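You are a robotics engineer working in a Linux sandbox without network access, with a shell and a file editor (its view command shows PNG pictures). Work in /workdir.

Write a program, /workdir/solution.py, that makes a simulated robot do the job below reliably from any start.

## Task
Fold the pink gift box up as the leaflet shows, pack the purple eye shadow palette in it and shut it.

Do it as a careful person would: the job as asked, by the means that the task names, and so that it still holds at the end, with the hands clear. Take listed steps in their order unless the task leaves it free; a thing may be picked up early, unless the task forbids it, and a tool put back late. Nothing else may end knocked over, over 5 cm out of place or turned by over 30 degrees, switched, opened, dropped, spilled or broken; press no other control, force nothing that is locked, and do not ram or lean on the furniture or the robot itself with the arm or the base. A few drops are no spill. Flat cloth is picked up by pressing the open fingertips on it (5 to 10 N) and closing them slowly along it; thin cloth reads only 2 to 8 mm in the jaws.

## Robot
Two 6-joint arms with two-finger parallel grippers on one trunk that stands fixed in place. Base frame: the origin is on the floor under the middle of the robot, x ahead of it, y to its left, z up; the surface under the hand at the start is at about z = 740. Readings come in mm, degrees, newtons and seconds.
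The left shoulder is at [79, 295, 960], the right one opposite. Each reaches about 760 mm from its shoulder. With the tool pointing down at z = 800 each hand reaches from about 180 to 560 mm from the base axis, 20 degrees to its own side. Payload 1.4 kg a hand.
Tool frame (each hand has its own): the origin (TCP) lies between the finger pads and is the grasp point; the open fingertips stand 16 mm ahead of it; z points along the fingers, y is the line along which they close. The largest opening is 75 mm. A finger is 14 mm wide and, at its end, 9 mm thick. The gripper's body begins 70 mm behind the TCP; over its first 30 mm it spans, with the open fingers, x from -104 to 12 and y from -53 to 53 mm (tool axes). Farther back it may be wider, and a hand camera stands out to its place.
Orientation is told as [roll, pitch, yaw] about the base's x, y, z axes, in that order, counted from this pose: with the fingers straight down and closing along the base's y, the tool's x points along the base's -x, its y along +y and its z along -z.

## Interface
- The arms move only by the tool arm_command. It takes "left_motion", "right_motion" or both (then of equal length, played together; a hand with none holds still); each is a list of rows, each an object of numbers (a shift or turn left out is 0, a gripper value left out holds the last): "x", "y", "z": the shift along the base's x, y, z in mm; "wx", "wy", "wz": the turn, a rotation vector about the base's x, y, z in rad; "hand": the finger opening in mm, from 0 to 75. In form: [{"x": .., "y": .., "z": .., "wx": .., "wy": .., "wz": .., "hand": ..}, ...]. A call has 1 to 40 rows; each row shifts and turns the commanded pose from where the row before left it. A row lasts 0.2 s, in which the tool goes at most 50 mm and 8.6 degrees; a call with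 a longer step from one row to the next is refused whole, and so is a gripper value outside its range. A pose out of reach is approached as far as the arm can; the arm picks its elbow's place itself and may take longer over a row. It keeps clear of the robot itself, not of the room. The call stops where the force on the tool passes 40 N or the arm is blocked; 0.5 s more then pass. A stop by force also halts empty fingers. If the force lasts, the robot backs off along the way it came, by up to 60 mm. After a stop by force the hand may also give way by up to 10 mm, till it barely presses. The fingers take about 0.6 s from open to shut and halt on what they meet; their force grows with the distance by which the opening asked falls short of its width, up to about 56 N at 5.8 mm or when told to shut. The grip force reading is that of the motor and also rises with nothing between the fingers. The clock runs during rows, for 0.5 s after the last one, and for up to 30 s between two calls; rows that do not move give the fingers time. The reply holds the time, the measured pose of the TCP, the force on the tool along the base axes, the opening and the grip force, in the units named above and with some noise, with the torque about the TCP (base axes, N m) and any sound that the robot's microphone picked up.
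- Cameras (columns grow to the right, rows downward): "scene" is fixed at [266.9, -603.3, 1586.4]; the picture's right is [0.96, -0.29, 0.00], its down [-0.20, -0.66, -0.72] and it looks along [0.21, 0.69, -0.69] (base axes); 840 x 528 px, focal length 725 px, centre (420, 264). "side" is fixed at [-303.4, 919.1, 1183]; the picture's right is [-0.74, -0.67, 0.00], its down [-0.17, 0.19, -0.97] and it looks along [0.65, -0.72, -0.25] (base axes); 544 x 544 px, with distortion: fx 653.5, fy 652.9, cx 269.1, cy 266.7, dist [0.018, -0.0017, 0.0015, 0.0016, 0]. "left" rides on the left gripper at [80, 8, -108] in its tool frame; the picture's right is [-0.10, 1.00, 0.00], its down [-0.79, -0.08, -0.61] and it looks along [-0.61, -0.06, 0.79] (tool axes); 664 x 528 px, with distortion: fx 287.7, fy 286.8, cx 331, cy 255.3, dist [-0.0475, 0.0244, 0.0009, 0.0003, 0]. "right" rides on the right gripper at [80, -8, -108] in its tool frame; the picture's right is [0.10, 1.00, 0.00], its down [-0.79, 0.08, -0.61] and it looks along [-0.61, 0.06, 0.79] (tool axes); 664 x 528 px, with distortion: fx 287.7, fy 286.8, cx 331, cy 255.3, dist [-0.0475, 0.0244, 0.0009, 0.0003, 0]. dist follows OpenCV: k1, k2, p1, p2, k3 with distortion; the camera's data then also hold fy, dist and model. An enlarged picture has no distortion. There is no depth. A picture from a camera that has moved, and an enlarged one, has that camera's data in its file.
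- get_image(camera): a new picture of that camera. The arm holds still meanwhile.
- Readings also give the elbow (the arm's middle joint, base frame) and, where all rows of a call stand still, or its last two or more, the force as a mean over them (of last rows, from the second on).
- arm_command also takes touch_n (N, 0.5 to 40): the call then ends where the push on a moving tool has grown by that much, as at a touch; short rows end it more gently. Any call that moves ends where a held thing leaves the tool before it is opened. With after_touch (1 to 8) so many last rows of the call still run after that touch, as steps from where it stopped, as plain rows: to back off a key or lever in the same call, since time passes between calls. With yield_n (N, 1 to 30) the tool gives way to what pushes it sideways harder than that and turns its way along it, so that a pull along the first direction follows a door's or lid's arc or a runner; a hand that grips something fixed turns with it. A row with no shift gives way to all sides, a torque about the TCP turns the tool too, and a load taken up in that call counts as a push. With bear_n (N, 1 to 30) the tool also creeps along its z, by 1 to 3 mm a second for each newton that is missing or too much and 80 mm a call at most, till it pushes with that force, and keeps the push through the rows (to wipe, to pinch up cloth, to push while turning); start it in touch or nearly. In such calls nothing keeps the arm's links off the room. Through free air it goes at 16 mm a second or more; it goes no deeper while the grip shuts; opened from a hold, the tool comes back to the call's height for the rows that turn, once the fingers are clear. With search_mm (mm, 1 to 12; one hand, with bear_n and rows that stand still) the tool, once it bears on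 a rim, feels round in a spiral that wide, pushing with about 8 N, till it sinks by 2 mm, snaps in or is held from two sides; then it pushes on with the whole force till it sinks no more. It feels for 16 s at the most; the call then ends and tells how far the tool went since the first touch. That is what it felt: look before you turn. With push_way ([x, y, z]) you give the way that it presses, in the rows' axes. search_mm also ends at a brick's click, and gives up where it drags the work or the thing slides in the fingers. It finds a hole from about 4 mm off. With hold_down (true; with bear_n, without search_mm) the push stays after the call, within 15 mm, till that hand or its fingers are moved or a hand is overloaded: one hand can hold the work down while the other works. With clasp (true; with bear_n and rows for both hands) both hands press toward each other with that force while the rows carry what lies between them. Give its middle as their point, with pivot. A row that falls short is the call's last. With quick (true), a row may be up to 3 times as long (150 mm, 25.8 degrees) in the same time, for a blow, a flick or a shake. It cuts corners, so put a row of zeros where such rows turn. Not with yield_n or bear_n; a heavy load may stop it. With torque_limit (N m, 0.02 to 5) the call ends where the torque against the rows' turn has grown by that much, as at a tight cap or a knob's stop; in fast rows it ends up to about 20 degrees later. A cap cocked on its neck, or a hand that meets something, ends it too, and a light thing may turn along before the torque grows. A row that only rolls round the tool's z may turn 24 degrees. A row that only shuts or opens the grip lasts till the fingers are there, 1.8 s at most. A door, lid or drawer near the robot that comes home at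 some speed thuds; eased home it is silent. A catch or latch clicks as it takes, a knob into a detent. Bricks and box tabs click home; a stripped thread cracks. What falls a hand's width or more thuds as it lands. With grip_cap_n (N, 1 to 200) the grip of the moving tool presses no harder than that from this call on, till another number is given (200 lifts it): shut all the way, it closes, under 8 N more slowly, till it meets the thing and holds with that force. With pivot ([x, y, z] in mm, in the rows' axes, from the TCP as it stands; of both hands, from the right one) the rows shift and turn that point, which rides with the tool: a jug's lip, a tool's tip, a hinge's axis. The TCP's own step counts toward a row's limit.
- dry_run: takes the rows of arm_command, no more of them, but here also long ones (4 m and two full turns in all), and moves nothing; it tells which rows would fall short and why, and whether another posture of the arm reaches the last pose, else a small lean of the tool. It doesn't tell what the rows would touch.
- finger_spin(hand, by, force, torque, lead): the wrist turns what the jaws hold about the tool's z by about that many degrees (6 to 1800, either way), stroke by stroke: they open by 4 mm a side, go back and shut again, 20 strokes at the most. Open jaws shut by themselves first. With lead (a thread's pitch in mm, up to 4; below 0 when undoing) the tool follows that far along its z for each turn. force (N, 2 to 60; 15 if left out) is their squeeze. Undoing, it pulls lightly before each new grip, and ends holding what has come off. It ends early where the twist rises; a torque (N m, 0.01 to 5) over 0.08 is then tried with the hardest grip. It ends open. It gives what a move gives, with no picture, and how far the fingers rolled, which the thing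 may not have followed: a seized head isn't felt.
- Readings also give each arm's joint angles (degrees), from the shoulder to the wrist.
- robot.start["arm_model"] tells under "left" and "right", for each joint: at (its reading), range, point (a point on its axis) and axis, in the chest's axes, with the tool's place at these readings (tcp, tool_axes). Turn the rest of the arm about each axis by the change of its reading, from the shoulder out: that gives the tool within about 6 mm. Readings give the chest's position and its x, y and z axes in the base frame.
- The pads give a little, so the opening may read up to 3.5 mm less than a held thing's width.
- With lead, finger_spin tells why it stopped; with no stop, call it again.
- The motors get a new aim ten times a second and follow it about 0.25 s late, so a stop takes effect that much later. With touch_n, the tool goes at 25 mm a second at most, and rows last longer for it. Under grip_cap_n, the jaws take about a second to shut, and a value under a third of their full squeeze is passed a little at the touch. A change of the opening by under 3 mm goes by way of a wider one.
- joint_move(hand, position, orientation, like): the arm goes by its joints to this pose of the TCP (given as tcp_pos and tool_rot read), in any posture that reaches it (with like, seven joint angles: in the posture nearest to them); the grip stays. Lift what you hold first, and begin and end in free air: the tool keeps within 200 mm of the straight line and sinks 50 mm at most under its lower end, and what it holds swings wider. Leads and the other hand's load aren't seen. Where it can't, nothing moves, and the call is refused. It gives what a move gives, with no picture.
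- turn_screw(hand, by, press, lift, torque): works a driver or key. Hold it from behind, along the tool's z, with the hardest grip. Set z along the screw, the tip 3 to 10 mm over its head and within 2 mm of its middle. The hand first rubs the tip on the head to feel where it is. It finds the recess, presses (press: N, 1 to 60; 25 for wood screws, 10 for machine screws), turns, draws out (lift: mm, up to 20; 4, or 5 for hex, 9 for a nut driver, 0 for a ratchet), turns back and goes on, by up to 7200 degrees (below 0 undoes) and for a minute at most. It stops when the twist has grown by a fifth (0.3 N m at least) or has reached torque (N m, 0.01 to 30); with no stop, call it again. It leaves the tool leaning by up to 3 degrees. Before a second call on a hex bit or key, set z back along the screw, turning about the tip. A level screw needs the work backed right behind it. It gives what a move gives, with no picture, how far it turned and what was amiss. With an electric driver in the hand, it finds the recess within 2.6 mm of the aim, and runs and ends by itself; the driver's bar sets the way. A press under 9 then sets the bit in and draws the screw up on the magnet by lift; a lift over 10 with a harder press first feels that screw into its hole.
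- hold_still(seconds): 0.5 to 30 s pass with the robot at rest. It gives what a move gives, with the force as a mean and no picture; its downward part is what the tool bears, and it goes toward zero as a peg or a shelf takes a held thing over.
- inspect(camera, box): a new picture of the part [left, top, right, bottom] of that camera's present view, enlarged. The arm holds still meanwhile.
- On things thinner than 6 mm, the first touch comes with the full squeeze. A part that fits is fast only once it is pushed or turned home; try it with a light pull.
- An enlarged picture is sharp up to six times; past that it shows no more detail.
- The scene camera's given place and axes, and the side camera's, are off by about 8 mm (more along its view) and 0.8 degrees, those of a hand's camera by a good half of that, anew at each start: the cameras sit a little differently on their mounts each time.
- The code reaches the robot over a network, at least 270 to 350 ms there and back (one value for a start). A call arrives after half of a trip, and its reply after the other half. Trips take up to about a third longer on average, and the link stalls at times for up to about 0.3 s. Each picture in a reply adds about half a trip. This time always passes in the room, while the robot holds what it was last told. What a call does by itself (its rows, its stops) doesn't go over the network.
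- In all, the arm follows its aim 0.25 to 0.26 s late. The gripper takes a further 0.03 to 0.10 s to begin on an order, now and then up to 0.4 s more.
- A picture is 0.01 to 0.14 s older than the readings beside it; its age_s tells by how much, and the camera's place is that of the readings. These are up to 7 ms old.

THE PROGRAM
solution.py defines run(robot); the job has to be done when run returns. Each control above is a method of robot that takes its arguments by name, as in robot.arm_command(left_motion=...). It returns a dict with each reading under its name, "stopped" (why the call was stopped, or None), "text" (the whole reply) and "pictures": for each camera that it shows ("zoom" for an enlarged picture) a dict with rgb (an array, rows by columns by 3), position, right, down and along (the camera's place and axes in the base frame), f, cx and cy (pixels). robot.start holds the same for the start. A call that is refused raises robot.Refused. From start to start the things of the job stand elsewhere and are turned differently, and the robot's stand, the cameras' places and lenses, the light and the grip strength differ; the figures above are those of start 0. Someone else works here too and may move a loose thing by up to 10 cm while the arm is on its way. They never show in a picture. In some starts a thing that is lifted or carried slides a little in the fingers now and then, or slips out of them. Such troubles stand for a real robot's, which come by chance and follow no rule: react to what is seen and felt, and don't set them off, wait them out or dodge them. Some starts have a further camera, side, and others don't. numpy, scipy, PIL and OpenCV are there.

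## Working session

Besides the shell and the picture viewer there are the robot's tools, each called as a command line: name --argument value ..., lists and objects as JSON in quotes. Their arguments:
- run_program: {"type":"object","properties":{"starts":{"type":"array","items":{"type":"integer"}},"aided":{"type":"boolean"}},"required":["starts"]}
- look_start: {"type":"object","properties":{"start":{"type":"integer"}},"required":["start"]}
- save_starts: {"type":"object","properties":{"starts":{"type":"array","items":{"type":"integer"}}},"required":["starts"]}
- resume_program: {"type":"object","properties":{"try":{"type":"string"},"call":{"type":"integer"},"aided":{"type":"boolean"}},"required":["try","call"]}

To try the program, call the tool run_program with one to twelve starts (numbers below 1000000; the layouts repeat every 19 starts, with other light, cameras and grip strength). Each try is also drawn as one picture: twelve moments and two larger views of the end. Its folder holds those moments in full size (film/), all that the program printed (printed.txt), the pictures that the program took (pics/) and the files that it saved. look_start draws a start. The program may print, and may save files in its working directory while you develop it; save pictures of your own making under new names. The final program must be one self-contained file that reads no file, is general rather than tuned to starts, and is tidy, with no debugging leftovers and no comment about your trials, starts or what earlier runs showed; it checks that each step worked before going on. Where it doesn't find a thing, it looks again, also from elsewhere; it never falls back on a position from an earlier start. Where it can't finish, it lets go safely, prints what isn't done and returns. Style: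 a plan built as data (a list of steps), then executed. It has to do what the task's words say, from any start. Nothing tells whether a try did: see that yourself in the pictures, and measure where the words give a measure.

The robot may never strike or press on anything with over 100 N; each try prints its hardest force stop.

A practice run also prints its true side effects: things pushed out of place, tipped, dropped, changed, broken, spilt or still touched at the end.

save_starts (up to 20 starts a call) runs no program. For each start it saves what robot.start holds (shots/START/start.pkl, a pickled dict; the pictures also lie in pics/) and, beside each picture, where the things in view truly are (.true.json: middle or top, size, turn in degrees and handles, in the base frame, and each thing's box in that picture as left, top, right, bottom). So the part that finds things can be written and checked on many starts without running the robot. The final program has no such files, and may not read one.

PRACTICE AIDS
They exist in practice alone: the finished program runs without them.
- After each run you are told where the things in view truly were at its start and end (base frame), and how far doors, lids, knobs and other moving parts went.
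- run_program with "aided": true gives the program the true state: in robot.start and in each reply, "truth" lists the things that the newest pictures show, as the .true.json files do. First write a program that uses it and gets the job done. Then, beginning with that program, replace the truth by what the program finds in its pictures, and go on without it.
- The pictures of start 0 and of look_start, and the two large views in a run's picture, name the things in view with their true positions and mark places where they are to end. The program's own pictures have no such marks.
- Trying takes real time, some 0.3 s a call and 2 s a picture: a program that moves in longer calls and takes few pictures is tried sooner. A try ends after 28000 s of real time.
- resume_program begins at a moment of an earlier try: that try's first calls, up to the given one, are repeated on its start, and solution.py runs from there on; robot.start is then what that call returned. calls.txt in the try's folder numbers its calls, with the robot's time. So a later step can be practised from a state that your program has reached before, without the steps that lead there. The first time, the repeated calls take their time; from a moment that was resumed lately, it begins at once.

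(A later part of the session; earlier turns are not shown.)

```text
truly, parts that move: pink gift box inner wall turns from 90 (shut) to 0 (open) degrees: 0 at the start, 0 to 100.5 on the way, 88.3 at the end; pink gift box wall top turns from 90 (shut) to 0 (open) degrees: -0 at the start, -0 to 100.7 on the way, 90.8 at the end; pink gift box left front ear turns from 90 (shut) to 0 (open) degrees: -0 at the start, -8.2 to 134.8 on the way, 89.5 at the end; pink gift box front wall turns from 90 (shut) to 0 (open) degrees: -0 at the start, -1.1 to 91.3 on the way, 89.3 at the end; pink gift box left side turns from 90 (shut) to 0 (open) degrees: -0 at the start, -0 to 138.3 on the way, 89.3 at the end; pink gift box right front ear turns from 90 (shut) to 0 (open) degrees: -0 at the start, -5 to 132.4 on the way, 89.5 at the end; pink gift box back wall turns from 90 (shut) to 0 (open) degrees: -0 at the start, -2 to 90.6 on the way, 87.1 at the end; pink gift box lid turns from 90 (shut) to 0 (open) degrees: -0 at the start, -0.8 to 94.1 on the way, 93.9 at the end
The box is folded, the palette is in it and the lid is shut.

start 235: the program ran to its end; ended at 1434 s after 494 calls; force stops 0; side effects: none; picture: runs/062_start235/film.png
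truly, at the start (base frame, mm): pink gift box middle [373.0, 186.0, 741.0], turned -96.0 degrees; purple eye shadow palette middle [352.0, -36.0, 749.0], turned 166.0 degrees; pink gift box inside top [374.0, 186.0, 743.0], turned -96.0 degrees; pink gift box left side middle [383.0, 284.0, 741.0], turned to -0.0 degrees (shut 90.0, open 0.0); pink gift box left front ear middle [303.0, 292.0, 741.0], turned to -0.0 degrees (shut 90.0, open 0.0); pink gift box left back ear middle [460.0, 276.0, 741.0], turned to 0.0 degrees (shut 90.0, open 0.0); pink gift box front wall middle [295.0, 194.0, 741.0], turned to -0.0 degrees (shut 90.0, open 0.0); pink gift box wall top middle [270.0, 197.0, 741.0], turned to -0.0 degrees (shut 90.0, open 0.0); pink gift box right front ear middle [283.0, 97.0, 741.0], turned to -0.0 degrees (shut 90.0, open 0.0); pink gift box inner wall middle [246.0, 199.0, 741.0], turned to 0.0 degrees (shut 90.0, open 0.0); pink gift box left lid wing middle [535.0, 257.0, 741.0], turned to 0.0 degrees (shut 90.0, open 0.0); pink gift box back wall middle [450.0, 178.0, 741.0], turned to -0.0 degrees (shut 90.0, open 0.0); pink gift box right side middle [362.0, 88.0, 741.0], turned to -0.0 degrees (shut 90.0, open 0.0); pink gift box right back ear middle [440.0, 81.0, 741.0], turned to 0.0 degrees (shut 90.0, open 0.0); pink gift box lid middle [523.0, 171.0, 741.0], turned to -0.0 degrees (shut 90.0, open 0.0); folded lilac t-shirt middle [369.0, -284.0, 769.0], turned -89.0 degrees
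truly, at the end (base frame, mm): pink gift box middle [389.0, 35.0, 741.0], turned -3.0 degrees; purple eye shadow palette middle [384.0, 36.0, 752.0], turned 177.0 degrees; pink gift box inside top [389.0, 37.0, 743.0], turned -3.0 degrees; folded lilac t-shirt middle [369.0, -284.0, 769.0], turned -89.0 degrees; folded lilac t-shirt middle [386.0, -279.0, 749.0], turned -91.0 degrees; pink gift box left back ear middle [339.0, 91.0, 763.0], turned to 89.3 degrees (shut 90.0, open 0.0); pink gift box back wall middle [392.0, 93.0, 763.0], turned to 87.1 degrees (shut 90.0, open 0.0); pink gift box right back ear middle [444.0, 86.0, 763.0], turned to 89.3 degrees (shut 90.0, open 0.0); pink gift box wall top middle [387.0, -18.0, 785.0], turned to 89.7 degrees (shut 90.0, open 0.0); pink gift box lid middle [389.0, 42.0, 783.0], turned to 94.2 degrees (shut 90.0, open 0.0); pink gift box left front ear middle [337.0, -16.0, 763.0], turned to 89.5 degrees (shut 90.0, open 0.0); pink gift box left lid wing middle [317.0, 43.0, 768.0], turned to 89.4 degrees (shut 90.0, open 0.0); pink gift box front wall middle [387.0, -22.0, 763.0], turned to 89.3 degrees (shut 90.0, open 0.0); pink gift box inner wall middle [387.0, -15.0, 763.0], turned to 89.3 degrees (shut 90.0, open 0.0); pink gift box left side middle [312.0, 39.0, 763.0], turned to 89.4 degrees (shut 90.0, open 0.0); pink gift box lid flap middle [387.0, -10.0, 765.0], turned to 85.3 degrees (shut 90.0, open 0.0)
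truly, parts that move: pink gift box left side turns from 90 (shut) to 0 (open) degrees: -0 at the start, -0 to 137.8 on the way, 89.4 at the end; pink gift box left front ear turns from 90 (shut) to 0 (open) degrees: -0 at the start, -7.1 to 135.2 on the way, 89.5 at the end; pink gift box left back ear turns from 90 (shut) to 0 (open) degrees: 0 at the start, -7.1 to 154.7 on the way, 89.3 at the end; pink gift box front wall turns from 90 (shut) to 0 (open) degrees: -0 at the start, -0.5 to 91.3 on the way, 89.3 at the end; pink gift box wall top turns from 90 (shut) to 0 (open) degrees: -0 at the start, -0.3 to 97.3 on the way, 89.7 at the end; pink gift box right front ear turns from 90 (shut) to 0 (open) degrees: -0 at the start, -7.2 to 133.2 on the way, 89.5 at the end; pink gift box inner wall turns from 90 (shut) to 0 (open) degrees: 0 at the start, 0 to 106.4 on the way, 89.3 at the end; pink gift box left lid wing turns from 90 (shut) to 0 (open) degrees: 0 at the start, -0.6 to 151.8 on the way, 89.4 at the end
The box is folded, the palette is in it and the lid is shut.

start 236: the program ran to its end; ended at 1387 s after 495 calls; force stops 1, the hardest at 40 N; side effects: none; picture: runs/062_start236/film.png
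truly, at the start (base frame, mm): pink gift box middle [503.0, 232.0, 741.0], turned -117.0 degrees; purple eye shadow palette middle [589.0, -35.0, 749.0], turned 179.0 degrees; pink gift box inside top [505.0, 231.0, 743.0], turned -117.0 degrees; pink gift box inner wall middle [389.0, 289.0, 741.0], turned to 0.0 degrees (shut 90.0, open 0.0); pink gift box wall top middle [411.0, 278.0, 741.0], turned to -0.0 degrees (shut 90.0, open 0.0); pink gift box front wall middle [433.0, 267.0, 741.0], turned to -0.0 degrees (shut 90.0, open 0.0); pink gift box left front ear middle [475.0, 355.0, 741.0], turned to -0.0 degrees (shut 90.0, open 0.0); pink gift box right front ear middle [387.0, 180.0, 741.0], turned to -0.0 degrees (shut 90.0, open 0.0); pink gift box left side middle [547.0, 319.0, 741.0], turned to -0.0 degrees (shut 90.0, open 0.0); pink gift box right side middle [459.0, 144.0, 741.0], turned to -0.0 degrees (shut 90.0, open 0.0); folded lilac t-shirt middle [519.0, -334.0, 769.0], turned -89.0 degrees; pink gift box back wall middle [573.0, 197.0, 741.0], turned to -0.0 degrees (shut 90.0, open 0.0); pink gift box left back ear middle [616.0, 284.0, 741.0], turned to 0.0 degrees (shut 90.0, open 0.0); folded lilac t-shirt middle [536.0, -329.0, 749.0], turned -91.0 degrees; pink gift box right back ear middle [528.0, 109.0, 741.0], turned to 0.0 degrees (shut 90.0, open 0.0); pink gift box lid middle [638.0, 164.0, 741.0], turned to -0.0 degrees (shut 90.0, open 0.0)
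truly, at the end (base frame, mm): pink gift box middle [383.0, 37.0, 741.0], turned -5.0 degrees; purple eye shadow palette middle [381.0, 39.0, 752.0], turned -5.0 degrees; pink gift box inside top [383.0, 39.0, 743.0], turned -5.0 degrees; folded lilac t-shirt middle [519.0, -334.0, 769.0], turned -89.0 degrees; pink gift box left back ear middle [336.0, 95.0, 763.0], turned to 89.3 degrees (shut 90.0, open 0.0); pink gift box back wall middle [388.0, 95.0, 763.0], turned to 87.1 degrees (shut 90.0, open 0.0); folded lilac t-shirt middle [536.0, -329.0, 749.0], turned -91.0 degrees; pink gift box right back ear middle [440.0, 86.0, 763.0], turned to 89.3 degrees (shut 90.0, open 0.0); pink gift box wall top middle [379.0, -16.0, 785.0], turned to 89.8 degrees (shut 90.0, open 0.0); pink gift box lid middle [384.0, 44.0, 783.0], turned to 94.3 degrees (shut 90.0, open 0.0); pink gift box left lid wing middle [312.0, 48.0, 768.0], turned to 89.3 degrees (shut 90.0, open 0.0); pink gift box front wall middle [378.0, -19.0, 763.0], turned to 89.3 degrees (shut 90.0, open 0.0); pink gift box left front ear middle [329.0, -12.0, 763.0], turned to 89.5 degrees (shut 90.0, open 0.0); pink gift box inner wall middle [379.0, -12.0, 763.0], turned to 89.3 degrees (shut 90.0, open 0.0); pink gift box left side middle [307.0, 44.0, 763.0], turned to 89.4 degrees (shut 90.0, open 0.0); pink gift box lid flap middle [379.0, -8.0, 765.0], turned to 85.2 degrees (shut 90.0, open 0.0)
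truly, parts that move: pink gift box inner wall turns from 90 (shut) to 0 (open) degrees: 0 at the start, 0 to 108.7 on the way, 89.3 at the end; pink gift box wall top turns from 90 (shut) to 0 (open) degrees: -0 at the start, -0.3 to 100.3 on the way, 89.8 at the end; pink gift box front wall turns from 90 (shut) to 0 (open) degrees: -0 at the start, -0.4 to 91.2 on the way, 89.3 at the end; pink gift box left front ear turns from 90 (shut) to 0 (open) degrees: -0 at the start, -5.5 to 134.4 on the way, 89.5 at the end; pink gift box right front ear turns from 90 (shut) to 0 (open) degrees: -0 at the start, -6.1 to 132.3 on the way, 89.5 at the end; pink gift box left side turns from 90 (shut) to 0 (open) degrees: -0 at the start, -0 to 137 on the way, 89.4 at the end; pink gift box right side turns from 90 (shut) to 0 (open) degrees: -0 at the start, -0 to 137.3 on the way, 89.9 at the end; pink gift box back wall turns from 90 (shut) to 0 (open) degrees: -0 at the start, -0.6 to 90.6 on the way, 87.1 at the end
The box is folded, the palette is in it and the lid is shut.

start 237: the program ran to its end; ended at 1411 s after 503 calls; force stops 1, the hardest at 40 N; side effects: none; picture: runs/062_start237/film.png
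truly, at the start (base frame, mm): pink gift box middle [454.0, 136.0, 741.0], turned -83.0 degrees; purple eye shadow palette middle [440.0, -58.0, 749.0], turned 33.0 degrees; pink gift box inside top [455.0, 136.0, 743.0], turned -83.0 degrees; pink gift box right front ear middle [385.0, 29.0, 741.0], turned to -0.0 degrees (shut 90.0, open 0.0); pink gift box inner wall middle [327.0, 121.0, 741.0], turned to 0.0 degrees (shut 90.0, open 0.0); pink gift box wall top middle [351.0, 124.0, 741.0], turned to -0.0 degrees (shut 90.0, open 0.0); pink gift box front wall middle [376.0, 127.0, 741.0], turned to -0.0 degrees (shut 90.0, open 0.0); pink gift box left front ear middle [363.0, 224.0, 741.0], turned to -0.0 degrees (shut 90.0, open 0.0); pink gift box right side middle [465.0, 38.0, 741.0], turned to -0.0 degrees (shut 90.0, open 0.0); pink gift box left side middle [442.0, 233.0, 741.0], turned to -0.0 degrees (shut 90.0, open 0.0); pink gift box right back ear middle [542.0, 47.0, 741.0], turned to 0.0 degrees (shut 90.0, open 0.0); pink gift box back wall middle [531.0, 145.0, 741.0], turned to -0.0 degrees (shut 90.0, open 0.0); pink gift box left back ear middle [519.0, 242.0, 741.0], turned to 0.0 degrees (shut 90.0, open 0.0); folded lilac t-shirt middle [469.0, -334.0, 769.0], turned -89.0 degrees; folded lilac t-shirt middle [486.0, -329.0, 749.0], turned -91.0 degrees; pink gift box right lid wing middle [616.0, 66.0, 741.0], turned to 0.0 degrees (shut 90.0, open 0.0)
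truly, at the end (base frame, mm): pink gift box middle [368.0, 40.0, 741.0], turned -5.0 degrees; purple eye shadow palette middle [367.0, 43.0, 752.0], turned -5.0 degrees; pink gift box inside top [368.0, 42.0, 743.0], turned -5.0 degrees; folded lilac t-shirt middle [469.0, -334.0, 769.0], turned -89.0 degrees; folded lilac t-shirt middle [486.0, -329.0, 749.0], turned -91.0 degrees; pink gift box left back ear middle [321.0, 98.0, 763.0], turned to 89.3 degrees (shut 90.0, open 0.0); pink gift box back wall middle [373.0, 98.0, 763.0], turned to 87.1 degrees (shut 90.0, open 0.0); pink gift box wall top middle [363.0, -13.0, 785.0], turned to 89.0 degrees (shut 90.0, open 0.0); pink gift box right back ear middle [425.0, 89.0, 763.0], turned to 89.3 degrees (shut 90.0, open 0.0); pink gift box lid middle [369.0, 47.0, 783.0], turned to 94.0 degrees (shut 90.0, open 0.0); pink gift box front wall middle [363.0, -16.0, 763.0], turned to 89.3 degrees (shut 90.0, open 0.0); pink gift box left front ear middle [314.0, -9.0, 763.0], turned to 89.5 degrees (shut 90.0, open 0.0); pink gift box inner wall middle [364.0, -9.0, 763.0], turned to 90.1 degrees (shut 90.0, open 0.0); pink gift box left lid wing middle [297.0, 52.0, 768.0], turned to 89.3 degrees (shut 90.0, open 0.0); pink gift box lid flap middle [364.0, -5.0, 765.0], turned to 85.5 degrees (shut 90.0, open 0.0); pink gift box right front ear middle [413.0, -17.0, 763.0], turned to 89.5 degrees (shut 90.0, open 0.0)
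truly, parts that move: pink gift box right front ear turns from 90 (shut) to 0 (open) degrees: -0 at the start, -5 to 132.3 on the way, 89.5 at the end; pink gift box inner wall turns from 90 (shut) to 0 (open) degrees: 0 at the start, 0 to 107.3 on the way, 90.1 at the end; pink gift box wall top turns from 90 (shut) to 0 (open) degrees: -0 at the start, -0.3 to 97.5 on the way, 89 at the end; pink gift box front wall turns from 90 (shut) to 0 (open) degrees: -0 at the start, -0.3 to 90.5 on the way, 89.3 at the end; pink gift box left front ear turns from 90 (shut) to 0 (open) degrees: -0 at the start, -9.1 to 134.2 on the way, 89.5 at the end; pink gift box right side turns from 90 (shut) to 0 (open) degrees: -0 at the start, -0 to 136.8 on the way, 89.5 at the end; pink gift box left side turns from 90 (shut) to 0 (open) degrees: -0 at the start, -0 to 138.7 on the way, 89.3 at the end; pink gift box right back ear turns from 90 (shut) to 0 (open) degrees: 0 at the start, -5 to 152.3 on the way, 89.3 at the end
fold the first side up: a move was stopped
The box is folded, the palette is in it and the lid is shut.

start 238: the program ran to its end; ended at 1405 s after 501 calls; force stops 1, the hardest at 40 N; side effects: none; picture: runs/062_start238/film.png
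truly, at the start (base frame, mm): pink gift box middle [517.0, 168.0, 741.0], turned 160.0 degrees; purple eye shadow palette middle [613.0, -155.0, 749.0], turned -30.0 degrees; pink gift box inside top [517.0, 166.0, 743.0], turned 160.0 degrees; pink gift box right front ear middle [452.0, 276.0, 741.0], turned to -0.0 degrees (shut 90.0, open 0.0); pink gift box right side middle [425.0, 201.0, 741.0], turned to -0.0 degrees (shut 90.0, open 0.0); pink gift box right back ear middle [399.0, 127.0, 741.0], turned to 0.0 degrees (shut 90.0, open 0.0); pink gift box front wall middle [544.0, 241.0, 741.0], turned to -0.0 degrees (shut 90.0, open 0.0); pink gift box wall top middle [552.0, 265.0, 741.0], turned to -0.0 degrees (shut 90.0, open 0.0); pink gift box inner wall middle [560.0, 288.0, 741.0], turned to 0.0 degrees (shut 90.0, open 0.0); pink gift box back wall middle [491.0, 94.0, 741.0], turned to -0.0 degrees (shut 90.0, open 0.0); folded lilac t-shirt middle [519.0, -434.0, 769.0], turned -89.0 degrees; pink gift box right lid wing middle [383.0, 52.0, 741.0], turned to 0.0 degrees (shut 90.0, open 0.0); folded lilac t-shirt middle [536.0, -429.0, 749.0], turned -91.0 degrees; pink gift box lid middle [466.0, 25.0, 741.0], turned to -0.0 degrees (shut 90.0, open 0.0); pink gift box left front ear middle [637.0, 210.0, 741.0], turned to -0.0 degrees (shut 90.0, open 0.0); pink gift box left side middle [610.0, 135.0, 741.0], turned to -0.0 degrees (shut 90.0, open 0.0)
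truly, at the end (base frame, mm): pink gift box middle [378.0, 40.0, 741.0], turned -6.0 degrees; purple eye shadow palette middle [376.0, 39.0, 752.0], turned 174.0 degrees; pink gift box inside top [378.0, 41.0, 743.0], turned -6.0 degrees; pink gift box left back ear middle [331.0, 98.0, 763.0], turned to 89.4 degrees (shut 90.0, open 0.0); pink gift box back wall middle [384.0, 97.0, 763.0], turned to 87.1 degrees (shut 90.0, open 0.0); pink gift box wall top middle [373.0, -14.0, 785.0], turned to 89.0 degrees (shut 90.0, open 0.0); pink gift box right back ear middle [435.0, 88.0, 763.0], turned to 89.4 degrees (shut 90.0, open 0.0); pink gift box front wall middle [373.0, -17.0, 763.0], turned to 89.3 degrees (shut 90.0, open 0.0); folded lilac t-shirt middle [519.0, -434.0, 769.0], turned -89.0 degrees; pink gift box left front ear middle [323.0, -8.0, 763.0], turned to 89.5 degrees (shut 90.0, open 0.0); pink gift box lid middle [379.0, 47.0, 783.0], turned to 94.4 degrees (shut 90.0, open 0.0); pink gift box inner wall middle [373.0, -10.0, 763.0], turned to 90.1 degrees (shut 90.0, open 0.0); pink gift box lid flap middle [374.0, -5.0, 765.0], turned to 85.1 degrees (shut 90.0, open 0.0); pink gift box right front ear middle [422.0, -18.0, 763.0], turned to 89.5 degrees (shut 90.0, open 0.0); pink gift box left lid wing middle [307.0, 52.0, 768.0], turned to 89.4 degrees (shut 90.0, open 0.0); folded lilac t-shirt middle [536.0, -429.0, 749.0], turned -91.0 degrees
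truly, parts that move: pink gift box right front ear turns from 90 (shut) to 0 (open) degrees: -0 at the start, -8.1 to 134.4 on the way, 89.5 at the end; pink gift box right side turns from 90 (shut) to 0 (open) degrees: -0 at the start, -0 to 138.2 on the way, 90.1 at the end; pink gift box right back ear turns from 90 (shut) to 0 (open) degrees: 0 at the start, -8 to 152.3 on the way, 89.4 at the end; pink gift box front wall turns from 90 (shut) to 0 (open) degrees: -0 at the start, -0.9 to 91.3 on the way, 89.3 at the end; pink gift box wall top turns from 90 (shut) to 0 (open) degrees: -0 at the start, -0.2 to 97.2 on the way, 89 at the end; pink gift box inner wall turns from 90 (shut) to 0 (open) degrees: 0 at the start, 0 to 107.9 on the way, 90.1 at the end; pink gift box back wall turns from 90 (shut) to 0 (open) degrees: -0 at the start, -1.3 to 90.6 on the way, 87.1 at the end; pink gift box right lid wing turns from 90 (shut) to 0 (open) degrees: 0 at the start, -1.1 to 151.8 on the way, 89.6 at the end
The box is folded, the palette is in it and the lid is shut.

start 239: the program ran to its end; ended at 1313 s after 467 calls; force stops 0; side effects: none; picture: runs/062_start239/film.png
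truly, at the start (base frame, mm): pink gift box middle [536.0, 79.0, 741.0], turned 73.0 degrees; purple eye shadow palette middle [511.0, -124.0, 749.0], turned -180.0 degrees; pink gift box inside top [535.0, 80.0, 743.0], turned 73.0 degrees; pink gift box lid flap middle [327.0, 145.0, 741.0], turned to 0.0 degrees (shut 90.0, open 0.0); pink gift box lid middle [392.0, 124.0, 741.0], turned to -0.0 degrees (shut 90.0, open 0.0); pink gift box right lid wing middle [416.0, 209.0, 741.0], turned to 0.0 degrees (shut 90.0, open 0.0); pink gift box left lid wing middle [364.0, 42.0, 741.0], turned to 0.0 degrees (shut 90.0, open 0.0); pink gift box back wall middle [462.0, 103.0, 741.0], turned to -0.0 degrees (shut 90.0, open 0.0); pink gift box right back ear middle [492.0, 196.0, 741.0], turned to 0.0 degrees (shut 90.0, open 0.0); folded lilac t-shirt middle [469.0, -384.0, 769.0], turned -89.0 degrees; pink gift box left back ear middle [433.0, 9.0, 741.0], turned to 0.0 degrees (shut 90.0, open 0.0); folded lilac t-shirt middle [486.0, -379.0, 749.0], turned -91.0 degrees; pink gift box right side middle [566.0, 173.0, 741.0], turned to -0.0 degrees (shut 90.0, open 0.0); pink gift box left side middle [507.0, -14.0, 741.0], turned to -0.0 degrees (shut 90.0, open 0.0); pink gift box front wall middle [611.0, 56.0, 741.0], turned to -0.0 degrees (shut 90.0, open 0.0); pink gift box right front ear middle [642.0, 149.0, 741.0], turned to -0.0 degrees (shut 90.0, open 0.0)
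truly, at the end (base frame, mm): pink gift box middle [376.0, 36.0, 741.0], turned -6.0 degrees; purple eye shadow palette middle [370.0, 37.0, 752.0], turned 174.0 degrees; pink gift box inside top [376.0, 37.0, 743.0], turned -6.0 degrees; folded lilac t-shirt middle [469.0, -384.0, 769.0], turned -89.0 degrees; folded lilac t-shirt middle [486.0, -379.0, 749.0], turned -91.0 degrees; pink gift box left back ear middle [329.0, 94.0, 763.0], turned to 89.3 degrees (shut 90.0, open 0.0); pink gift box back wall middle [381.0, 93.0, 763.0], turned to 87.1 degrees (shut 90.0, open 0.0); pink gift box wall top middle [370.0, -18.0, 785.0], turned to 89.8 degrees (shut 90.0, open 0.0); pink gift box right back ear middle [433.0, 84.0, 763.0], turned to 89.3 degrees (shut 90.0, open 0.0); pink gift box front wall middle [370.0, -21.0, 763.0], turned to 89.3 degrees (shut 90.0, open 0.0); pink gift box left front ear middle [321.0, -13.0, 763.0], turned to 89.5 degrees (shut 90.0, open 0.0); pink gift box lid middle [376.0, 43.0, 783.0], turned to 94.0 degrees (shut 90.0, open 0.0); pink gift box inner wall middle [371.0, -14.0, 763.0], turned to 89.3 degrees (shut 90.0, open 0.0); pink gift box lid flap middle [371.0, -9.0, 765.0], turned to 85.5 degrees (shut 90.0, open 0.0); pink gift box right front ear middle [420.0, -22.0, 763.0], turned to 89.5 degrees (shut 90.0, open 0.0); pink gift box left lid wing middle [304.0, 48.0, 768.0], turned to 89.6 degrees (shut 90.0, open 0.0)
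truly, parts that move: pink gift box lid flap turns from 90 (shut) to 0 (open) degrees: 0 at the start, -9.7 to 139.8 on the way, 85.5 at the end; pink gift box lid turns from 90 (shut) to 0 (open) degrees: -0 at the start, -2.3 to 94.2 on the way, 94 at the end; pink gift box right lid wing turns from 90 (shut) to 0 (open) degrees: 0 at the start, -0.7 to 151.7 on the way, 89.2 at the end; pink gift box left lid wing turns from 90 (shut) to 0 (open) degrees: 0 at the start, 0 to 152.4 on the way, 89.6 at the end; pink gift box back wall turns from 90 (shut) to 0 (open) degrees: -0 at the start, -1.1 to 90.6 on the way, 87.1 at the end; pink gift box right back ear turns from 90 (shut) to 0 (open) degrees: 0 at the start, -2.2 to 151.5 on the way, 89.3 at the end; pink gift box left back ear turns from 90 (shut) to 0 (open) degrees: 0 at the start, -6.6 to 154.5 on the way, 89.3 at the end; pink gift box right side turns from 90 (shut) to 0 (open) degrees: -0 at the start, -0 to 135.4 on the way, 90.1 at the end
The box is folded, the palette is in it and the lid is shut.

start 240: the program ran to its end; ended at 1278 s after 447 calls; force stops 0; side effects: none; picture: runs/062_start240/film.png
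truly, at the start (base frame, mm): pink gift box middle [532.0, 152.0, 741.0], turned 77.0 degrees; purple eye shadow palette middle [531.0, -70.0, 749.0], turned -16.0 degrees; pink gift box inside top [531.0, 152.0, 743.0], turned 77.0 degrees; pink gift box lid flap middle [318.0, 200.0, 741.0], turned to 0.0 degrees (shut 90.0, open 0.0); pink gift box lid middle [385.0, 185.0, 741.0], turned to -0.0 degrees (shut 90.0, open 0.0); folded lilac t-shirt middle [469.0, -334.0, 769.0], turned -89.0 degrees; pink gift box right lid wing middle [402.0, 271.0, 741.0], turned to 0.0 degrees (shut 90.0, open 0.0); pink gift box left lid wing middle [363.0, 100.0, 741.0], turned to 0.0 degrees (shut 90.0, open 0.0); folded lilac t-shirt middle [486.0, -329.0, 749.0], turned -91.0 degrees; pink gift box back wall middle [456.0, 169.0, 741.0], turned to -0.0 degrees (shut 90.0, open 0.0); pink gift box right back ear middle [478.0, 264.0, 741.0], turned to 0.0 degrees (shut 90.0, open 0.0); pink gift box left back ear middle [435.0, 73.0, 741.0], turned to 0.0 degrees (shut 90.0, open 0.0); pink gift box right side middle [554.0, 247.0, 741.0], turned to -0.0 degrees (shut 90.0, open 0.0); pink gift box left side middle [511.0, 56.0, 741.0], turned to -0.0 degrees (shut 90.0, open 0.0); pink gift box front wall middle [609.0, 134.0, 741.0], turned to -0.0 degrees (shut 90.0, open 0.0); pink gift box right front ear middle [632.0, 230.0, 741.0], turned to -0.0 degrees (shut 90.0, open 0.0)
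truly, at the end (base frame, mm): pink gift box middle [366.0, 42.0, 741.0], turned -4.0 degrees; purple eye shadow palette middle [365.0, 44.0, 752.0], turned -5.0 degrees; pink gift box inside top [366.0, 44.0, 743.0], turned -4.0 degrees; folded lilac t-shirt middle [469.0, -334.0, 769.0], turned -89.0 degrees; folded lilac t-shirt middle [486.0, -329.0, 749.0], turned -91.0 degrees; pink gift box left back ear middle [318.0, 100.0, 763.0], turned to 89.3 degrees (shut 90.0, open 0.0); pink gift box back wall middle [371.0, 100.0, 763.0], turned to 87.1 degrees (shut 90.0, open 0.0); pink gift box wall top middle [362.0, -11.0, 785.0], turned to 89.3 degrees (shut 90.0, open 0.0); pink gift box right back ear middle [422.0, 92.0, 763.0], turned to 89.3 degrees (shut 90.0, open 0.0); pink gift box lid middle [367.0, 50.0, 783.0], turned to 94.0 degrees (shut 90.0, open 0.0); pink gift box front wall middle [362.0, -14.0, 763.0], turned to 89.3 degrees (shut 90.0, open 0.0); pink gift box left front ear middle [313.0, -7.0, 763.0], turned to 89.5 degrees (shut 90.0, open 0.0); pink gift box left lid wing middle [295.0, 53.0, 768.0], turned to 89.8 degrees (shut 90.0, open 0.0); pink gift box inner wall middle [363.0, -7.0, 763.0], turned to 89.8 degrees (shut 90.0, open 0.0); pink gift box lid flap middle [363.0, -3.0, 765.0], turned to 85.5 degrees (shut 90.0, open 0.0); pink gift box right front ear middle [412.0, -15.0, 763.0], turned to 89.5 degrees (shut 90.0, open 0.0)
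truly, parts that move: pink gift box lid flap turns from 90 (shut) to 0 (open) degrees: 0 at the start, -9.5 to 139.8 on the way, 85.5 at the end; pink gift box lid turns from 90 (shut) to 0 (open) degrees: -0 at the start, -2.2 to 94.2 on the way, 94 at the end; pink gift box right lid wing turns from 90 (shut) to 0 (open) degrees: 0 at the start, -0.4 to 151.6 on the way, 89.6 at the end; pink gift box left lid wing turns from 90 (shut) to 0 (open) degrees: 0 at the start, -0.7 to 152 on the way, 89.8 at the end; pink gift box back wall turns from 90 (shut) to 0 (open) degrees: -0 at the start, -1 to 90.6 on the way, 87.1 at the end; pink gift box right back ear turns from 90 (shut) to 0 (open) degrees: 0 at the start, -6.7 to 152.4 on the way, 89.3 at the end; pink gift box left back ear turns from 90 (shut) to 0 (open) degrees: 0 at the start, -7 to 154.8 on the way, 89.3 at the end; pink gift box right side turns from 90 (shut) to 0 (open) degrees: -0 at the start, -0 to 137.6 on the way, 89.8 at the end
The box is folded, the palette is in it and the lid is shut.

start 241: the program ran to its end; ended at 1406 s after 494 calls; force stops 0; side effects: none; picture: runs/062_start241/film.png
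truly, at the start (base frame, mm): pink gift box middle [422.0, 172.0, 741.0], turned -52.0 degrees; purple eye shadow palette middle [438.0, -26.0, 749.0], turned 172.0 degrees; pink gift box inside top [424.0, 173.0, 743.0], turned -52.0 degrees; folded lilac t-shirt middle [419.0, -334.0, 769.0], turned -89.0 degrees; folded lilac t-shirt middle [436.0, -329.0, 749.0], turned -91.0 degrees; pink gift box left front ear middle [298.0, 199.0, 741.0], turned to -0.0 degrees (shut 90.0, open 0.0); pink gift box left side middle [361.0, 249.0, 741.0], turned to -0.0 degrees (shut 90.0, open 0.0); pink gift box front wall middle [361.0, 124.0, 741.0], turned to -0.0 degrees (shut 90.0, open 0.0); pink gift box wall top middle [341.0, 108.0, 741.0], turned to -0.0 degrees (shut 90.0, open 0.0); pink gift box left back ear middle [422.0, 297.0, 741.0], turned to 0.0 degrees (shut 90.0, open 0.0); pink gift box inner wall middle [322.0, 93.0, 741.0], turned to 0.0 degrees (shut 90.0, open 0.0); pink gift box back wall middle [484.0, 221.0, 741.0], turned to -0.0 degrees (shut 90.0, open 0.0); pink gift box right front ear middle [420.0, 45.0, 741.0], turned to -0.0 degrees (shut 90.0, open 0.0); pink gift box left lid wing middle [489.0, 336.0, 741.0], turned to 0.0 degrees (shut 90.0, open 0.0); pink gift box right side middle [483.0, 95.0, 741.0], turned to -0.0 degrees (shut 90.0, open 0.0); pink gift box lid middle [541.0, 266.0, 741.0], turned to -0.0 degrees (shut 90.0, open 0.0)
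truly, at the end (base frame, mm): pink gift box middle [379.0, 38.0, 741.0], turned -5.0 degrees; purple eye shadow palette middle [378.0, 40.0, 752.0], turned 174.0 degrees; pink gift box inside top [379.0, 39.0, 743.0], turned -5.0 degrees; folded lilac t-shirt middle [419.0, -334.0, 769.0], turned -89.0 degrees; folded lilac t-shirt middle [436.0, -329.0, 749.0], turned -91.0 degrees; pink gift box left back ear middle [332.0, 96.0, 763.0], turned to 89.4 degrees (shut 90.0, open 0.0); pink gift box back wall middle [385.0, 95.0, 763.0], turned to 87.2 degrees (shut 90.0, open 0.0); pink gift box wall top middle [374.0, -16.0, 785.0], turned to 87.4 degrees (shut 90.0, open 0.0); pink gift box right back ear middle [436.0, 86.0, 763.0], turned to 89.3 degrees (shut 90.0, open 0.0); pink gift box front wall middle [374.0, -19.0, 763.0], turned to 89.3 degrees (shut 90.0, open 0.0); pink gift box lid middle [380.0, 45.0, 783.0], turned to 94.6 degrees (shut 90.0, open 0.0); pink gift box left front ear middle [325.0, -11.0, 763.0], turned to 89.5 degrees (shut 90.0, open 0.0); pink gift box inner wall middle [375.0, -12.0, 764.0], turned to 91.7 degrees (shut 90.0, open 0.0); pink gift box lid flap middle [375.0, -7.0, 764.0], turned to 85.0 degrees (shut 90.0, open 0.0); pink gift box left lid wing middle [308.0, 49.0, 767.0], turned to 89.6 degrees (shut 90.0, open 0.0); pink gift box right front ear middle [424.0, -20.0, 763.0], turned to 89.5 degrees (shut 90.0, open 0.0)
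truly, parts that move: pink gift box left front ear turns from 90 (shut) to 0 (open) degrees: -0 at the start, -7.2 to 134.9 on the way, 89.5 at the end; pink gift box left side turns from 90 (shut) to 0 (open) degrees: -0 at the start, -0 to 137.8 on the way, 89.5 at the end; pink gift box front wall turns from 90 (shut) to 0 (open) degrees: -0 at the start, -0.1 to 91.4 on the way, 89.3 at the end; pink gift box wall top turns from 90 (shut) to 0 (open) degrees: -0 at the start, -0.3 to 97 on the way, 87.4 at the end; pink gift box left back ear turns from 90 (shut) to 0 (open) degrees: 0 at the start, -7.1 to 154.4 on the way, 89.4 at the end; pink gift box inner wall turns from 90 (shut) to 0 (open) degrees: 0 at the start, 0 to 109.5 on the way, 91.7 at the end; pink gift box back wall turns from 90 (shut) to 0 (open) degrees: -0 at the start, -1 to 90.6 on the way, 87.2 at the end; pink gift box right front ear turns from 90 (shut) to 0 (open) degrees: -0 at the start, -2.2 to 132.5 on the way, 89.5 at the end
The box is folded, the palette is in it and the lid is shut.

start 242: the program ran to its end; ended at 1412 s after 506 calls; force stops 1, the hardest at 40 N; side effects: none; picture: runs/062_start242/film.png
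truly, at the start (base frame, mm): pink gift box middle [420.0, 82.0, 741.0], turned -128.0 degrees; purple eye shadow palette middle [325.0, -142.0, 749.0], turned 160.0 degrees; pink gift box inside top [421.0, 81.0, 743.0], turned -128.0 degrees; pink gift box wall top middle [338.0, 145.0, 741.0], turned to -0.0 degrees (shut 90.0, open 0.0); pink gift box inner wall middle [319.0, 160.0, 741.0], turned to 0.0 degrees (shut 90.0, open 0.0); pink gift box front wall middle [358.0, 130.0, 741.0], turned to -0.0 degrees (shut 90.0, open 0.0); pink gift box right front ear middle [296.0, 54.0, 741.0], turned to -0.0 degrees (shut 90.0, open 0.0); pink gift box left front ear middle [416.0, 209.0, 741.0], turned to -0.0 degrees (shut 90.0, open 0.0); pink gift box right side middle [360.0, 4.0, 741.0], turned to -0.0 degrees (shut 90.0, open 0.0); pink gift box left side middle [480.0, 160.0, 741.0], turned to -0.0 degrees (shut 90.0, open 0.0); pink gift box back wall middle [482.0, 34.0, 741.0], turned to -0.0 degrees (shut 90.0, open 0.0); pink gift box right back ear middle [421.0, -43.0, 741.0], turned to 0.0 degrees (shut 90.0, open 0.0); pink gift box left back ear middle [541.0, 112.0, 741.0], turned to 0.0 degrees (shut 90.0, open 0.0); pink gift box right lid wing middle [488.0, -81.0, 741.0], turned to 0.0 degrees (shut 90.0, open 0.0); pink gift box lid middle [539.0, -10.0, 741.0], turned to -0.0 degrees (shut 90.0, open 0.0); pink gift box left lid wing middle [595.0, 57.0, 741.0], turned to 0.0 degrees (shut 90.0, open 0.0)
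truly, at the end (base frame, mm): pink gift box middle [375.0, 40.0, 741.0], turned -6.0 degrees; purple eye shadow palette middle [368.0, 42.0, 752.0], turned 174.0 degrees; pink gift box inside top [375.0, 41.0, 743.0], turned -6.0 degrees; folded lilac t-shirt middle [419.0, -384.0, 769.0], turned -89.0 degrees; folded lilac t-shirt middle [436.0, -379.0, 749.0], turned -91.0 degrees; pink gift box left back ear middle [329.0, 99.0, 763.0], turned to 89.4 degrees (shut 90.0, open 0.0); pink gift box back wall middle [382.0, 97.0, 763.0], turned to 87.1 degrees (shut 90.0, open 0.0); pink gift box right back ear middle [433.0, 87.0, 763.0], turned to 89.3 degrees (shut 90.0, open 0.0); pink gift box wall top middle [369.0, -14.0, 785.0], turned to 88.9 degrees (shut 90.0, open 0.0); pink gift box lid middle [376.0, 47.0, 783.0], turned to 94.1 degrees (shut 90.0, open 0.0); pink gift box left lid wing middle [304.0, 53.0, 768.0], turned to 89.2 degrees (shut 90.0, open 0.0); pink gift box front wall middle [369.0, -17.0, 763.0], turned to 89.3 degrees (shut 90.0, open 0.0); pink gift box left side middle [299.0, 48.0, 763.0], turned to 89.4 degrees (shut 90.0, open 0.0); pink gift box left front ear middle [320.0, -8.0, 763.0], turned to 89.5 degrees (shut 90.0, open 0.0); pink gift box inner wall middle [370.0, -10.0, 763.0], turned to 90.2 degrees (shut 90.0, open 0.0); pink gift box lid flap middle [370.0, -5.0, 765.0], turned to 85.4 degrees (shut 90.0, open 0.0)
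truly, parts that move: pink gift box wall top turns from 90 (shut) to 0 (open) degrees: -0 at the start, -0.3 to 96.5 on the way, 88.9 at the end; pink gift box inner wall turns from 90 (shut) to 0 (open) degrees: 0 at the start, 0 to 108.1 on the way, 90.2 at the end; pink gift box front wall turns from 90 (shut) to 0 (open) degrees: -0 at the start, -1 to 90.6 on the way, 89.3 at the end; pink gift box right front ear turns from 90 (shut) to 0 (open) degrees: -0 at the start, -6 to 132.9 on the way, 89.5 at the end; pink gift box left front ear turns from 90 (shut) to 0 (open) degrees: -0 at the start, -7.9 to 134.5 on the way, 89.5 at the end; pink gift box right side turns from 90 (shut) to 0 (open) degrees: -0 at the start, -0 to 137.3 on the way, 89.9 at the end; pink gift box left side turns from 90 (shut) to 0 (open) degrees: -0 at the start, -0 to 138.1 on the way, 89.4 at the end; pink gift box back wall turns from 90 (shut) to 0 (open) degrees: -0 at the start, -0.8 to 90.6 on the way, 87.1 at the end
fold the right side up: a move was stopped
The box is folded, the palette is in it and the lid is shut.

start 250: the program ran to its end; ended at 1401 s after 491 calls; force stops 0; side effects: none; picture: runs/062_start250/film.png
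truly, at the start (base frame, mm): pink gift box middle [273.0, 123.0, 741.0], turned -31.0 degrees; purple eye shadow palette middle [321.0, -181.0, 749.0], turned 144.0 degrees; pink gift box inside top [274.0, 125.0, 743.0], turned -31.0 degrees; pink gift box right front ear middle [315.0, 4.0, 741.0], turned to -0.0 degrees (shut 90.0, open 0.0); pink gift box back wall middle [313.0, 190.0, 741.0], turned to -0.0 degrees (shut 90.0, open 0.0); pink gift box lid middle [351.0, 253.0, 741.0], turned to -0.0 degrees (shut 90.0, open 0.0); pink gift box inner wall middle [207.0, 14.0, 741.0], turned to 0.0 degrees (shut 90.0, open 0.0); pink gift box wall top middle [219.0, 35.0, 741.0], turned to -0.0 degrees (shut 90.0, open 0.0); pink gift box left lid wing middle [277.0, 300.0, 741.0], turned to 0.0 degrees (shut 90.0, open 0.0); pink gift box right side middle [357.0, 72.0, 741.0], turned to -0.0 degrees (shut 90.0, open 0.0); pink gift box front wall middle [232.0, 56.0, 741.0], turned to -0.0 degrees (shut 90.0, open 0.0); pink gift box left back ear middle [229.0, 240.0, 741.0], turned to 0.0 degrees (shut 90.0, open 0.0); pink gift box lid flap middle [386.0, 311.0, 741.0], turned to 0.0 degrees (shut 90.0, open 0.0); pink gift box right lid wing middle [427.0, 209.0, 741.0], turned to 0.0 degrees (shut 90.0, open 0.0); pink gift box right back ear middle [397.0, 139.0, 741.0], turned to 0.0 degrees (shut 90.0, open 0.0); pink gift box left side middle [189.0, 174.0, 741.0], turned to -0.0 degrees (shut 90.0, open 0.0)
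truly, at the end (base frame, mm): pink gift box middle [373.0, 39.0, 741.0], turned -5.0 degrees; purple eye shadow palette middle [370.0, 41.0, 752.0], turned -6.0 degrees; pink gift box inside top [373.0, 41.0, 743.0], turned -5.0 degrees; folded lilac t-shirt middle [369.0, -434.0, 769.0], turned -89.0 degrees; lilac t-shirt middle [448.0, 548.0, 788.0]; folded lilac t-shirt middle [386.0, -429.0, 749.0], turned -91.0 degrees; white washing basket middle [425.0, 540.0, 785.0], turned 180.0 degrees; pink gift box left back ear middle [326.0, 98.0, 763.0], turned to 89.3 degrees (shut 90.0, open 0.0); pink gift box back wall middle [378.0, 97.0, 763.0], turned to 87.1 degrees (shut 90.0, open 0.0); pink gift box wall top middle [368.0, -14.0, 785.0], turned to 89.6 degrees (shut 90.0, open 0.0); pink gift box right back ear middle [430.0, 88.0, 763.0], turned to 89.3 degrees (shut 90.0, open 0.0); pink gift box lid middle [374.0, 46.0, 783.0], turned to 94.1 degrees (shut 90.0, open 0.0); pink gift box front wall middle [368.0, -17.0, 763.0], turned to 89.3 degrees (shut 90.0, open 0.0); pink gift box left front ear middle [319.0, -9.0, 763.0], turned to 89.5 degrees (shut 90.0, open 0.0); pink gift box inner wall middle [368.0, -10.0, 763.0], turned to 89.5 degrees (shut 90.0, open 0.0); pink gift box left lid wing middle [302.0, 51.0, 768.0], turned to 90.1 degrees (shut 90.0, open 0.0)
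truly, parts that move: pink gift box right front ear turns from 90 (shut) to 0 (open) degrees: -0 at the start, -5.8 to 132.7 on the way, 89.5 at the end; pink gift box back wall turns from 90 (shut) to 0 (open) degrees: -0 at the start, -1.3 to 90.6 on the way, 87.1 at the end; pink gift box lid turns from 90 (shut) to 0 (open) degrees: -0 at the start, -1.7 to 94.2 on the way, 94.1 at the end; pink gift box inner wall turns from 90 (shut) to 0 (open) degrees: 0 at the start, 0 to 108 on the way, 89.5 at the end; pink gift box wall top turns from 90 (shut) to 0 (open) degrees: -0 at the start, -0.1 to 98.3 on the way, 89.6 at the end; pink gift box left lid wing turns from 90 (shut) to 0 (open) degrees: 0 at the start, -0.7 to 152.7 on the way, 90.1 at the end; pink gift box right side turns from 90 (shut) to 0 (open) degrees: -0 at the start, -0 to 137.2 on the way, 89.7 at the end; pink gift box front wall turns from 90 (shut) to 0 (open) degrees: -0 at the start, -1.3 to 90.6 on the way, 89.3 at the end
The box is folded, the palette is in it and the lid is shut.
```

```bash
cd /workdir && python build.py && cp solution.py old/sol_v4.py && mkdir -p old/v4 && cp core.py vis.py track.py see.py hands.py skills.py job.py old/v4/ && awk '/step raise the front/{p=1} p' runs/062_start232/say.txt | head -75 | cut -c1-170
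```

```text
1854 lines
250 step raise the front wall
   257 up [-31.   5. 112.] tilt -56 F [-2. -0. -0.] w 54.2 g 0 inner=25.1 fL=88.2 fR=88.2 top=7.1 front=85.1
   FIT 264 t=744 q 0.96 [378. 120. -19.] err [ 0.5  0.7 -0.3] front 17/21, top 39/3, inner -1/33
264 step raise the front wall
   269 up [-35.   7. 105.] tilt -56 F [-3. -0. -2.] w 54.1 g 0 inner=46.1 fL=86.0 fR=86.0 top=6.7 front=78.4
   FIT 276 t=790 q 0.95 [379. 122. -19.] err [ 0.7  1.  -0.3] front 40/41, top 30/3, inner 5/34
276 move [376.  50.  -5.]
   FIT 288 t=821 q 0.97 [375.  50.  -5.] err [-0.   0.1  0.4] top 30/3, inner 4/34
288 step crease the top of the front wall
   294 pinch [32. -9. 29.] tilt -16 F [-0.  0. -2.] w 2.8 g 53 inner=16.7 top=13.7 front=44.2
   295 bent 118 [49. -8. 15.] tilt 29 F [  3.  -0. -20.] w 2.5 g 52 inner=15.1 top=87.4 front=19.7
   FIT 301 t=855 q 0.99 [374.  49.  -5.] err [ 0.7  1.  -0.2] front 32/31, inner 16/20
301 step roll the front wall over the ears and click it home
   307 curl [-8.  0. 41.] tilt -52 F [-6. -0. -1.] w 40.2 g 1 inner=30.1 fL=89.7 fR=92.4 sL=77.6 sR=76.3 top=50.3 front=79.8
   308 curl [-17.   2.  37.] tilt -17 F [  1.  -0. -11.] w 33.6 g 2 inner=47.9 fL=95.6 fR=106.8 sL=84.1 sR=86.0 top=54.6 front=90.9
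   311 curl [ 3. -3.  1.] tilt 2 F [-1. -0. -7.] w 30.7 g 6 inner=62.1 fL=91.9 fR=92.0 sL=89.0 sR=89.0 top=87.6 front=90.7
   312 clinch [-2. -1.  2.] tilt 1 F [0. 0. 0.] w 23.9 g 3 inner=85.1 top=76.3 front=88.2
   313 clinch [-2. -3.  1.] tilt 1 F [0. 0. 0.] w 13.3 g 1 inner=104.7 top=71.0 front=89.5
   314 clinch [-2.  1.  6.] tilt 0 F [-0.  0. -0.] w 13.1 g 2 inner=104.7 top=69.6 front=89.4
   315 clinch [-3.  1.  6.] tilt 0 F [-0.  0. -0.] w 8.5 g 35 inner=110.2 top=69.9 front=90.0
   316 clinch [-3.  1.  6.] tilt 0 F [-0.  0. -0.] w 9.1 g 8 inner=110.0 top=70.0 front=90.0
   317 clinch [-2.  1.  6.] tilt 0 F [-0.  0. -0.] w 8.9 g 29 inner=110.1 top=70.0 front=90.0
   318 clinch [-3.  1.  7.] tilt 0 F [-0.  0. -0.] w 8.8 g 10 inner=109.4 top=70.6 front=90.0
   319 clinch [-8.  3. 10.] tilt -0 F [-0. -0. -2.] w 13.3 g 2 inner=104.1 top=69.9 front=89.3
   FIT 325 t=918 q 0.99 [375.  37.  -5.] err [-0.3  0.1 -0.2] front 51/52, top 56/50, inner 61/63
326 step roll the front wall over the ears and click it home
   332 curl [-10.  -1.  39.] tilt -51 F [-3.  0.  1.] w 40.1 g 1 inner=60.2 fL=88.3 fR=88.3 sL=82.1 sR=82.1 top=46.5 front=83.6
   333 curl [-16.  -1.  30.] tilt -20 F [-4.  0. -2.] w 37.7 g 1 inner=66.0 fL=88.9 fR=88.9 sL=83.7 sR=83.6 top=49.9 front=86.2
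   336 curl [-11.   1.   2.] tilt 1 F [ 1. -0. -7.] w 31.2 g 0 inner=85.6 fL=89.3 fR=89.3 sL=86.7 sR=86.7 top=63.7 front=87.8
   337 clinch [-10.  -1.   2.] tilt 1 F [0. 0. 0.] w 23.7 g 0 inner=94.9 top=65.7 front=88.3
   338 clinch [-5.  0.  2.] tilt -0 F [0. 0. 2.] w 13.4 g 2 inner=103.5 top=70.6 front=89.3
   339 clinch [-5. -1.  4.] tilt 0 F [0. 0. 0.] w 10.1 g 2 inner=108.6 top=70.4 front=89.8
   340 clinch [-2.  2.  7.] tilt 0 F [-0. -0. -1.] w 8.7 g 28 inner=107.6 top=72.6 front=89.8
   341 clinch [-2.  1.  7.] tilt 0 F [-0. -0. -1.] w 9.3 g 8 inner=109.8 top=70.3 front=89.9
   342 clinch [-1.  0.  6.] tilt 0 F [-0. -0. -0.] w 8.5 g 34 inner=109.8 top=70.3 front=90.0
   343 clinch [-2. -0.  7.] tilt -0 F [-0.  0. -0.] w 9.0 g 12 inner=110.5 top=69.5 front=90.0
   344 clinch [-4.  1.  8.] tilt -0 F [-0. -0. -1.] w 13.2 g 2 inner=104.1 top=69.6 front=89.3
   FIT 350 t=986 q 0.99 [377.  24.  -5.] err [ 0.6  1.4 -0.2] front 50/52, top 56/50, inner 61/63
351 move [376.  50.  -5.]
   FIT 362 t=1016 q 0.98 [374.  48.  -5.] err [-1.   0.3  0.3] top 56/50
362 step roll the front wall over the ears and click it home
   366 curl [-10.  -0.  39.] tilt -51 F [-3. -0.  1.] w 40.2 g 1 inner=61.1 fL=88.4 fR=88.4 sL=82.5 sR=82.5 top=46.8 front=83.7
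   367 curl [-15.  -1.  30.] tilt -21 F [-4. -0. -2.] w 34.0 g 2 inner=67.1 fL=94.6 fR=94.5 sL=83.4 sR=83.4 top=47.5 front=90.6
   370 curl [-8.  3.  3.] tilt 1 F [0. 0. 0.] w 30.2 g 1 inner=88.5 fL=89.3 fR=89.3 sL=86.4 sR=86.4 top=61.3 front=87.7
   371 clinch [-9.  2.  4.] tilt 0 F [0. 0. 0.] w 23.6 g 1 inner=94.5 top=65.4 front=88.2
   372 clinch [-5.  2.  4.] tilt 0 F [-0. -0.  0.] w 12.9 g 0 inner=106.9 top=70.4 front=89.6
   373 clinch [-5. -0.  4.] tilt -0 F [0. 0. 0.] w 10.3 g 0 inner=108.3 top=69.9 front=89.7
   374 clinch [-2.  0.  4.] tilt 0 F [ 0. -0.  1.] w 8.6 g 31 inner=109.9 top=70.2 front=90.0
   375 clinch [-1. -0.  6.] tilt 0 F [-0.  0. -0.] w 9.0 g 8 inner=110.1 top=70.0 front=90.0
   376 clinch [-1.  0.  5.] tilt 0 F [-0. -0.  1.] w 8.6 g 34 inner=110.1 top=70.0 front=90.0
   377 clinch [-1.  0.  7.] tilt 0 F [-0. -0. -0.] w 8.7 g 8 inner=110.3 top=69.8 front=90.0
   378 clinch [-4.  1.  7.] tilt -0 F [-0. -0. -1.] w 13.4 g 1 inner=104.5 top=69.5 front=89.4
   FIT 384 t=1075 q 0.99 [375.  47.  -5.] err [0.5 1.5 0.3] front 51/52, top 56/50, inner 62/64
385 step roll the front wall over the ears and click it home
   390 curl [-8.  0. 38.] tilt -51 F [-4. -0.  0.] w 40.2 g 1 inner=61.5 fL=87.8 fR=87.8 sL=82.8 sR=82.8 top=47.2 front=80.7
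   391 curl [-13.  -0.  27.] tilt -20 F [-4. -0. -1.] w 34.0 g 2 inner=70.0 fL=90.2 fR=90.2 sL=84.2 sR=84.1 top=51.7 front=87.4
   394 curl [-13.   3.   3.] tilt -1 F [0. 0. 0.] w 30.9 g 2 inner=86.4 fL=89.3 fR=89.3 sL=86.5 sR=86.5 top=61.0 front=87.4
   395 clinch [-11.   1.   2.] tilt -1 F [0. 0. 0.] w 20.0 g 2 inner=101.4 top=62.8 front=88.7
   396 clinch [-3. -2.  4.] tilt 0 F [0. 0. 1.] w 13.3 g 2 inner=106.4 top=67.7 front=89.5
   397 clinch [-1. -3.  5.] tilt 1 F [0. 0. 2.] w 9.0 g 14 inner=110.4 top=69.7 front=90.0
   398 clinch [ 0. -2.  4.] tilt 1 F [-0.  0.  1.] w 8.5 g 35 inner=110.3 top=69.8 front=90.0
   399 clinch [-0. -2.  5.] tilt 1 F [0. 0. 1.] w 9.1 g 9 inner=110.0 top=70.0 front=90.0
   400 clinch [ 1. -1.  5.] tilt 1 F [-0.  0.  1.] w 8.8 g 33 inner=110.0 top=70.1 front=90.0
   401 clinch [ 0. -1.  5.] tilt 1 F [-0.  0.  1.] w 9.1 g 8 inner=110.2 top=69.8 front=90.0
   402 clinch [-3. -0.  7.] tilt 0 F [-0. -0.  1.] w 13.4 g 1 inner=104.6 top=69.5 front=89.4
   FIT 408 t=1138 q 0.99 [374.  46.  -4.] err [ 0.5  1.1 -0.1] front 51/52, top 56/50, inner 61/64
409 step roll the front wall over the ears and click it home
   416 curl [-10.  -3.  39.] tilt -51 F [-3.  0.  1.] w 40.2 g 2 inner=61.1 fL=88.6 fR=88.6 sL=82.4 sR=82.4 top=46.6 front=85.1
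   417 curl [-16.  -3.  29.] tilt -20 F [-4.  0. -2.] w 34.1 g 3 inner=68.9 fL=94.8 fR=94.8 sL=83.4 sR=83.4 top=47.1 front=90.9
   420 curl [-4. -2.  4.] tilt 2 F [0. 0. 0.] w 30.0 g 1 inner=89.4 fL=89.3 fR=89.3 sL=86.5 sR=86.5 top=61.3 front=87.8
   421 clinch [-5. -1.  3.] tilt 1 F [-0.  0.  2.] w 20.4 g 1 inner=99.0 top=66.2 front=88.7
   422 clinch [-3. -1.  2.] tilt 0 F [0. 0. 3.] w 11.4 g 2 inner=106.3 top=70.6 front=89.6
   423 clinch [-2. -1.  2.] tilt 0 F [0. 0. 3.] w 12.4 g 5 inner=105.6 top=69.5 front=89.5
   424 clinch [-0. -1.  2.] tilt 0 F [0. 0. 3.] w 8.6 g 35 inner=110.2 top=69.9 front=90.0
   425 clinch [-1.  0.  4.] tilt 0 F [-0. -0.  2.] w 9.2 g 9 inner=110.2 top=69.8 front=90.0
```

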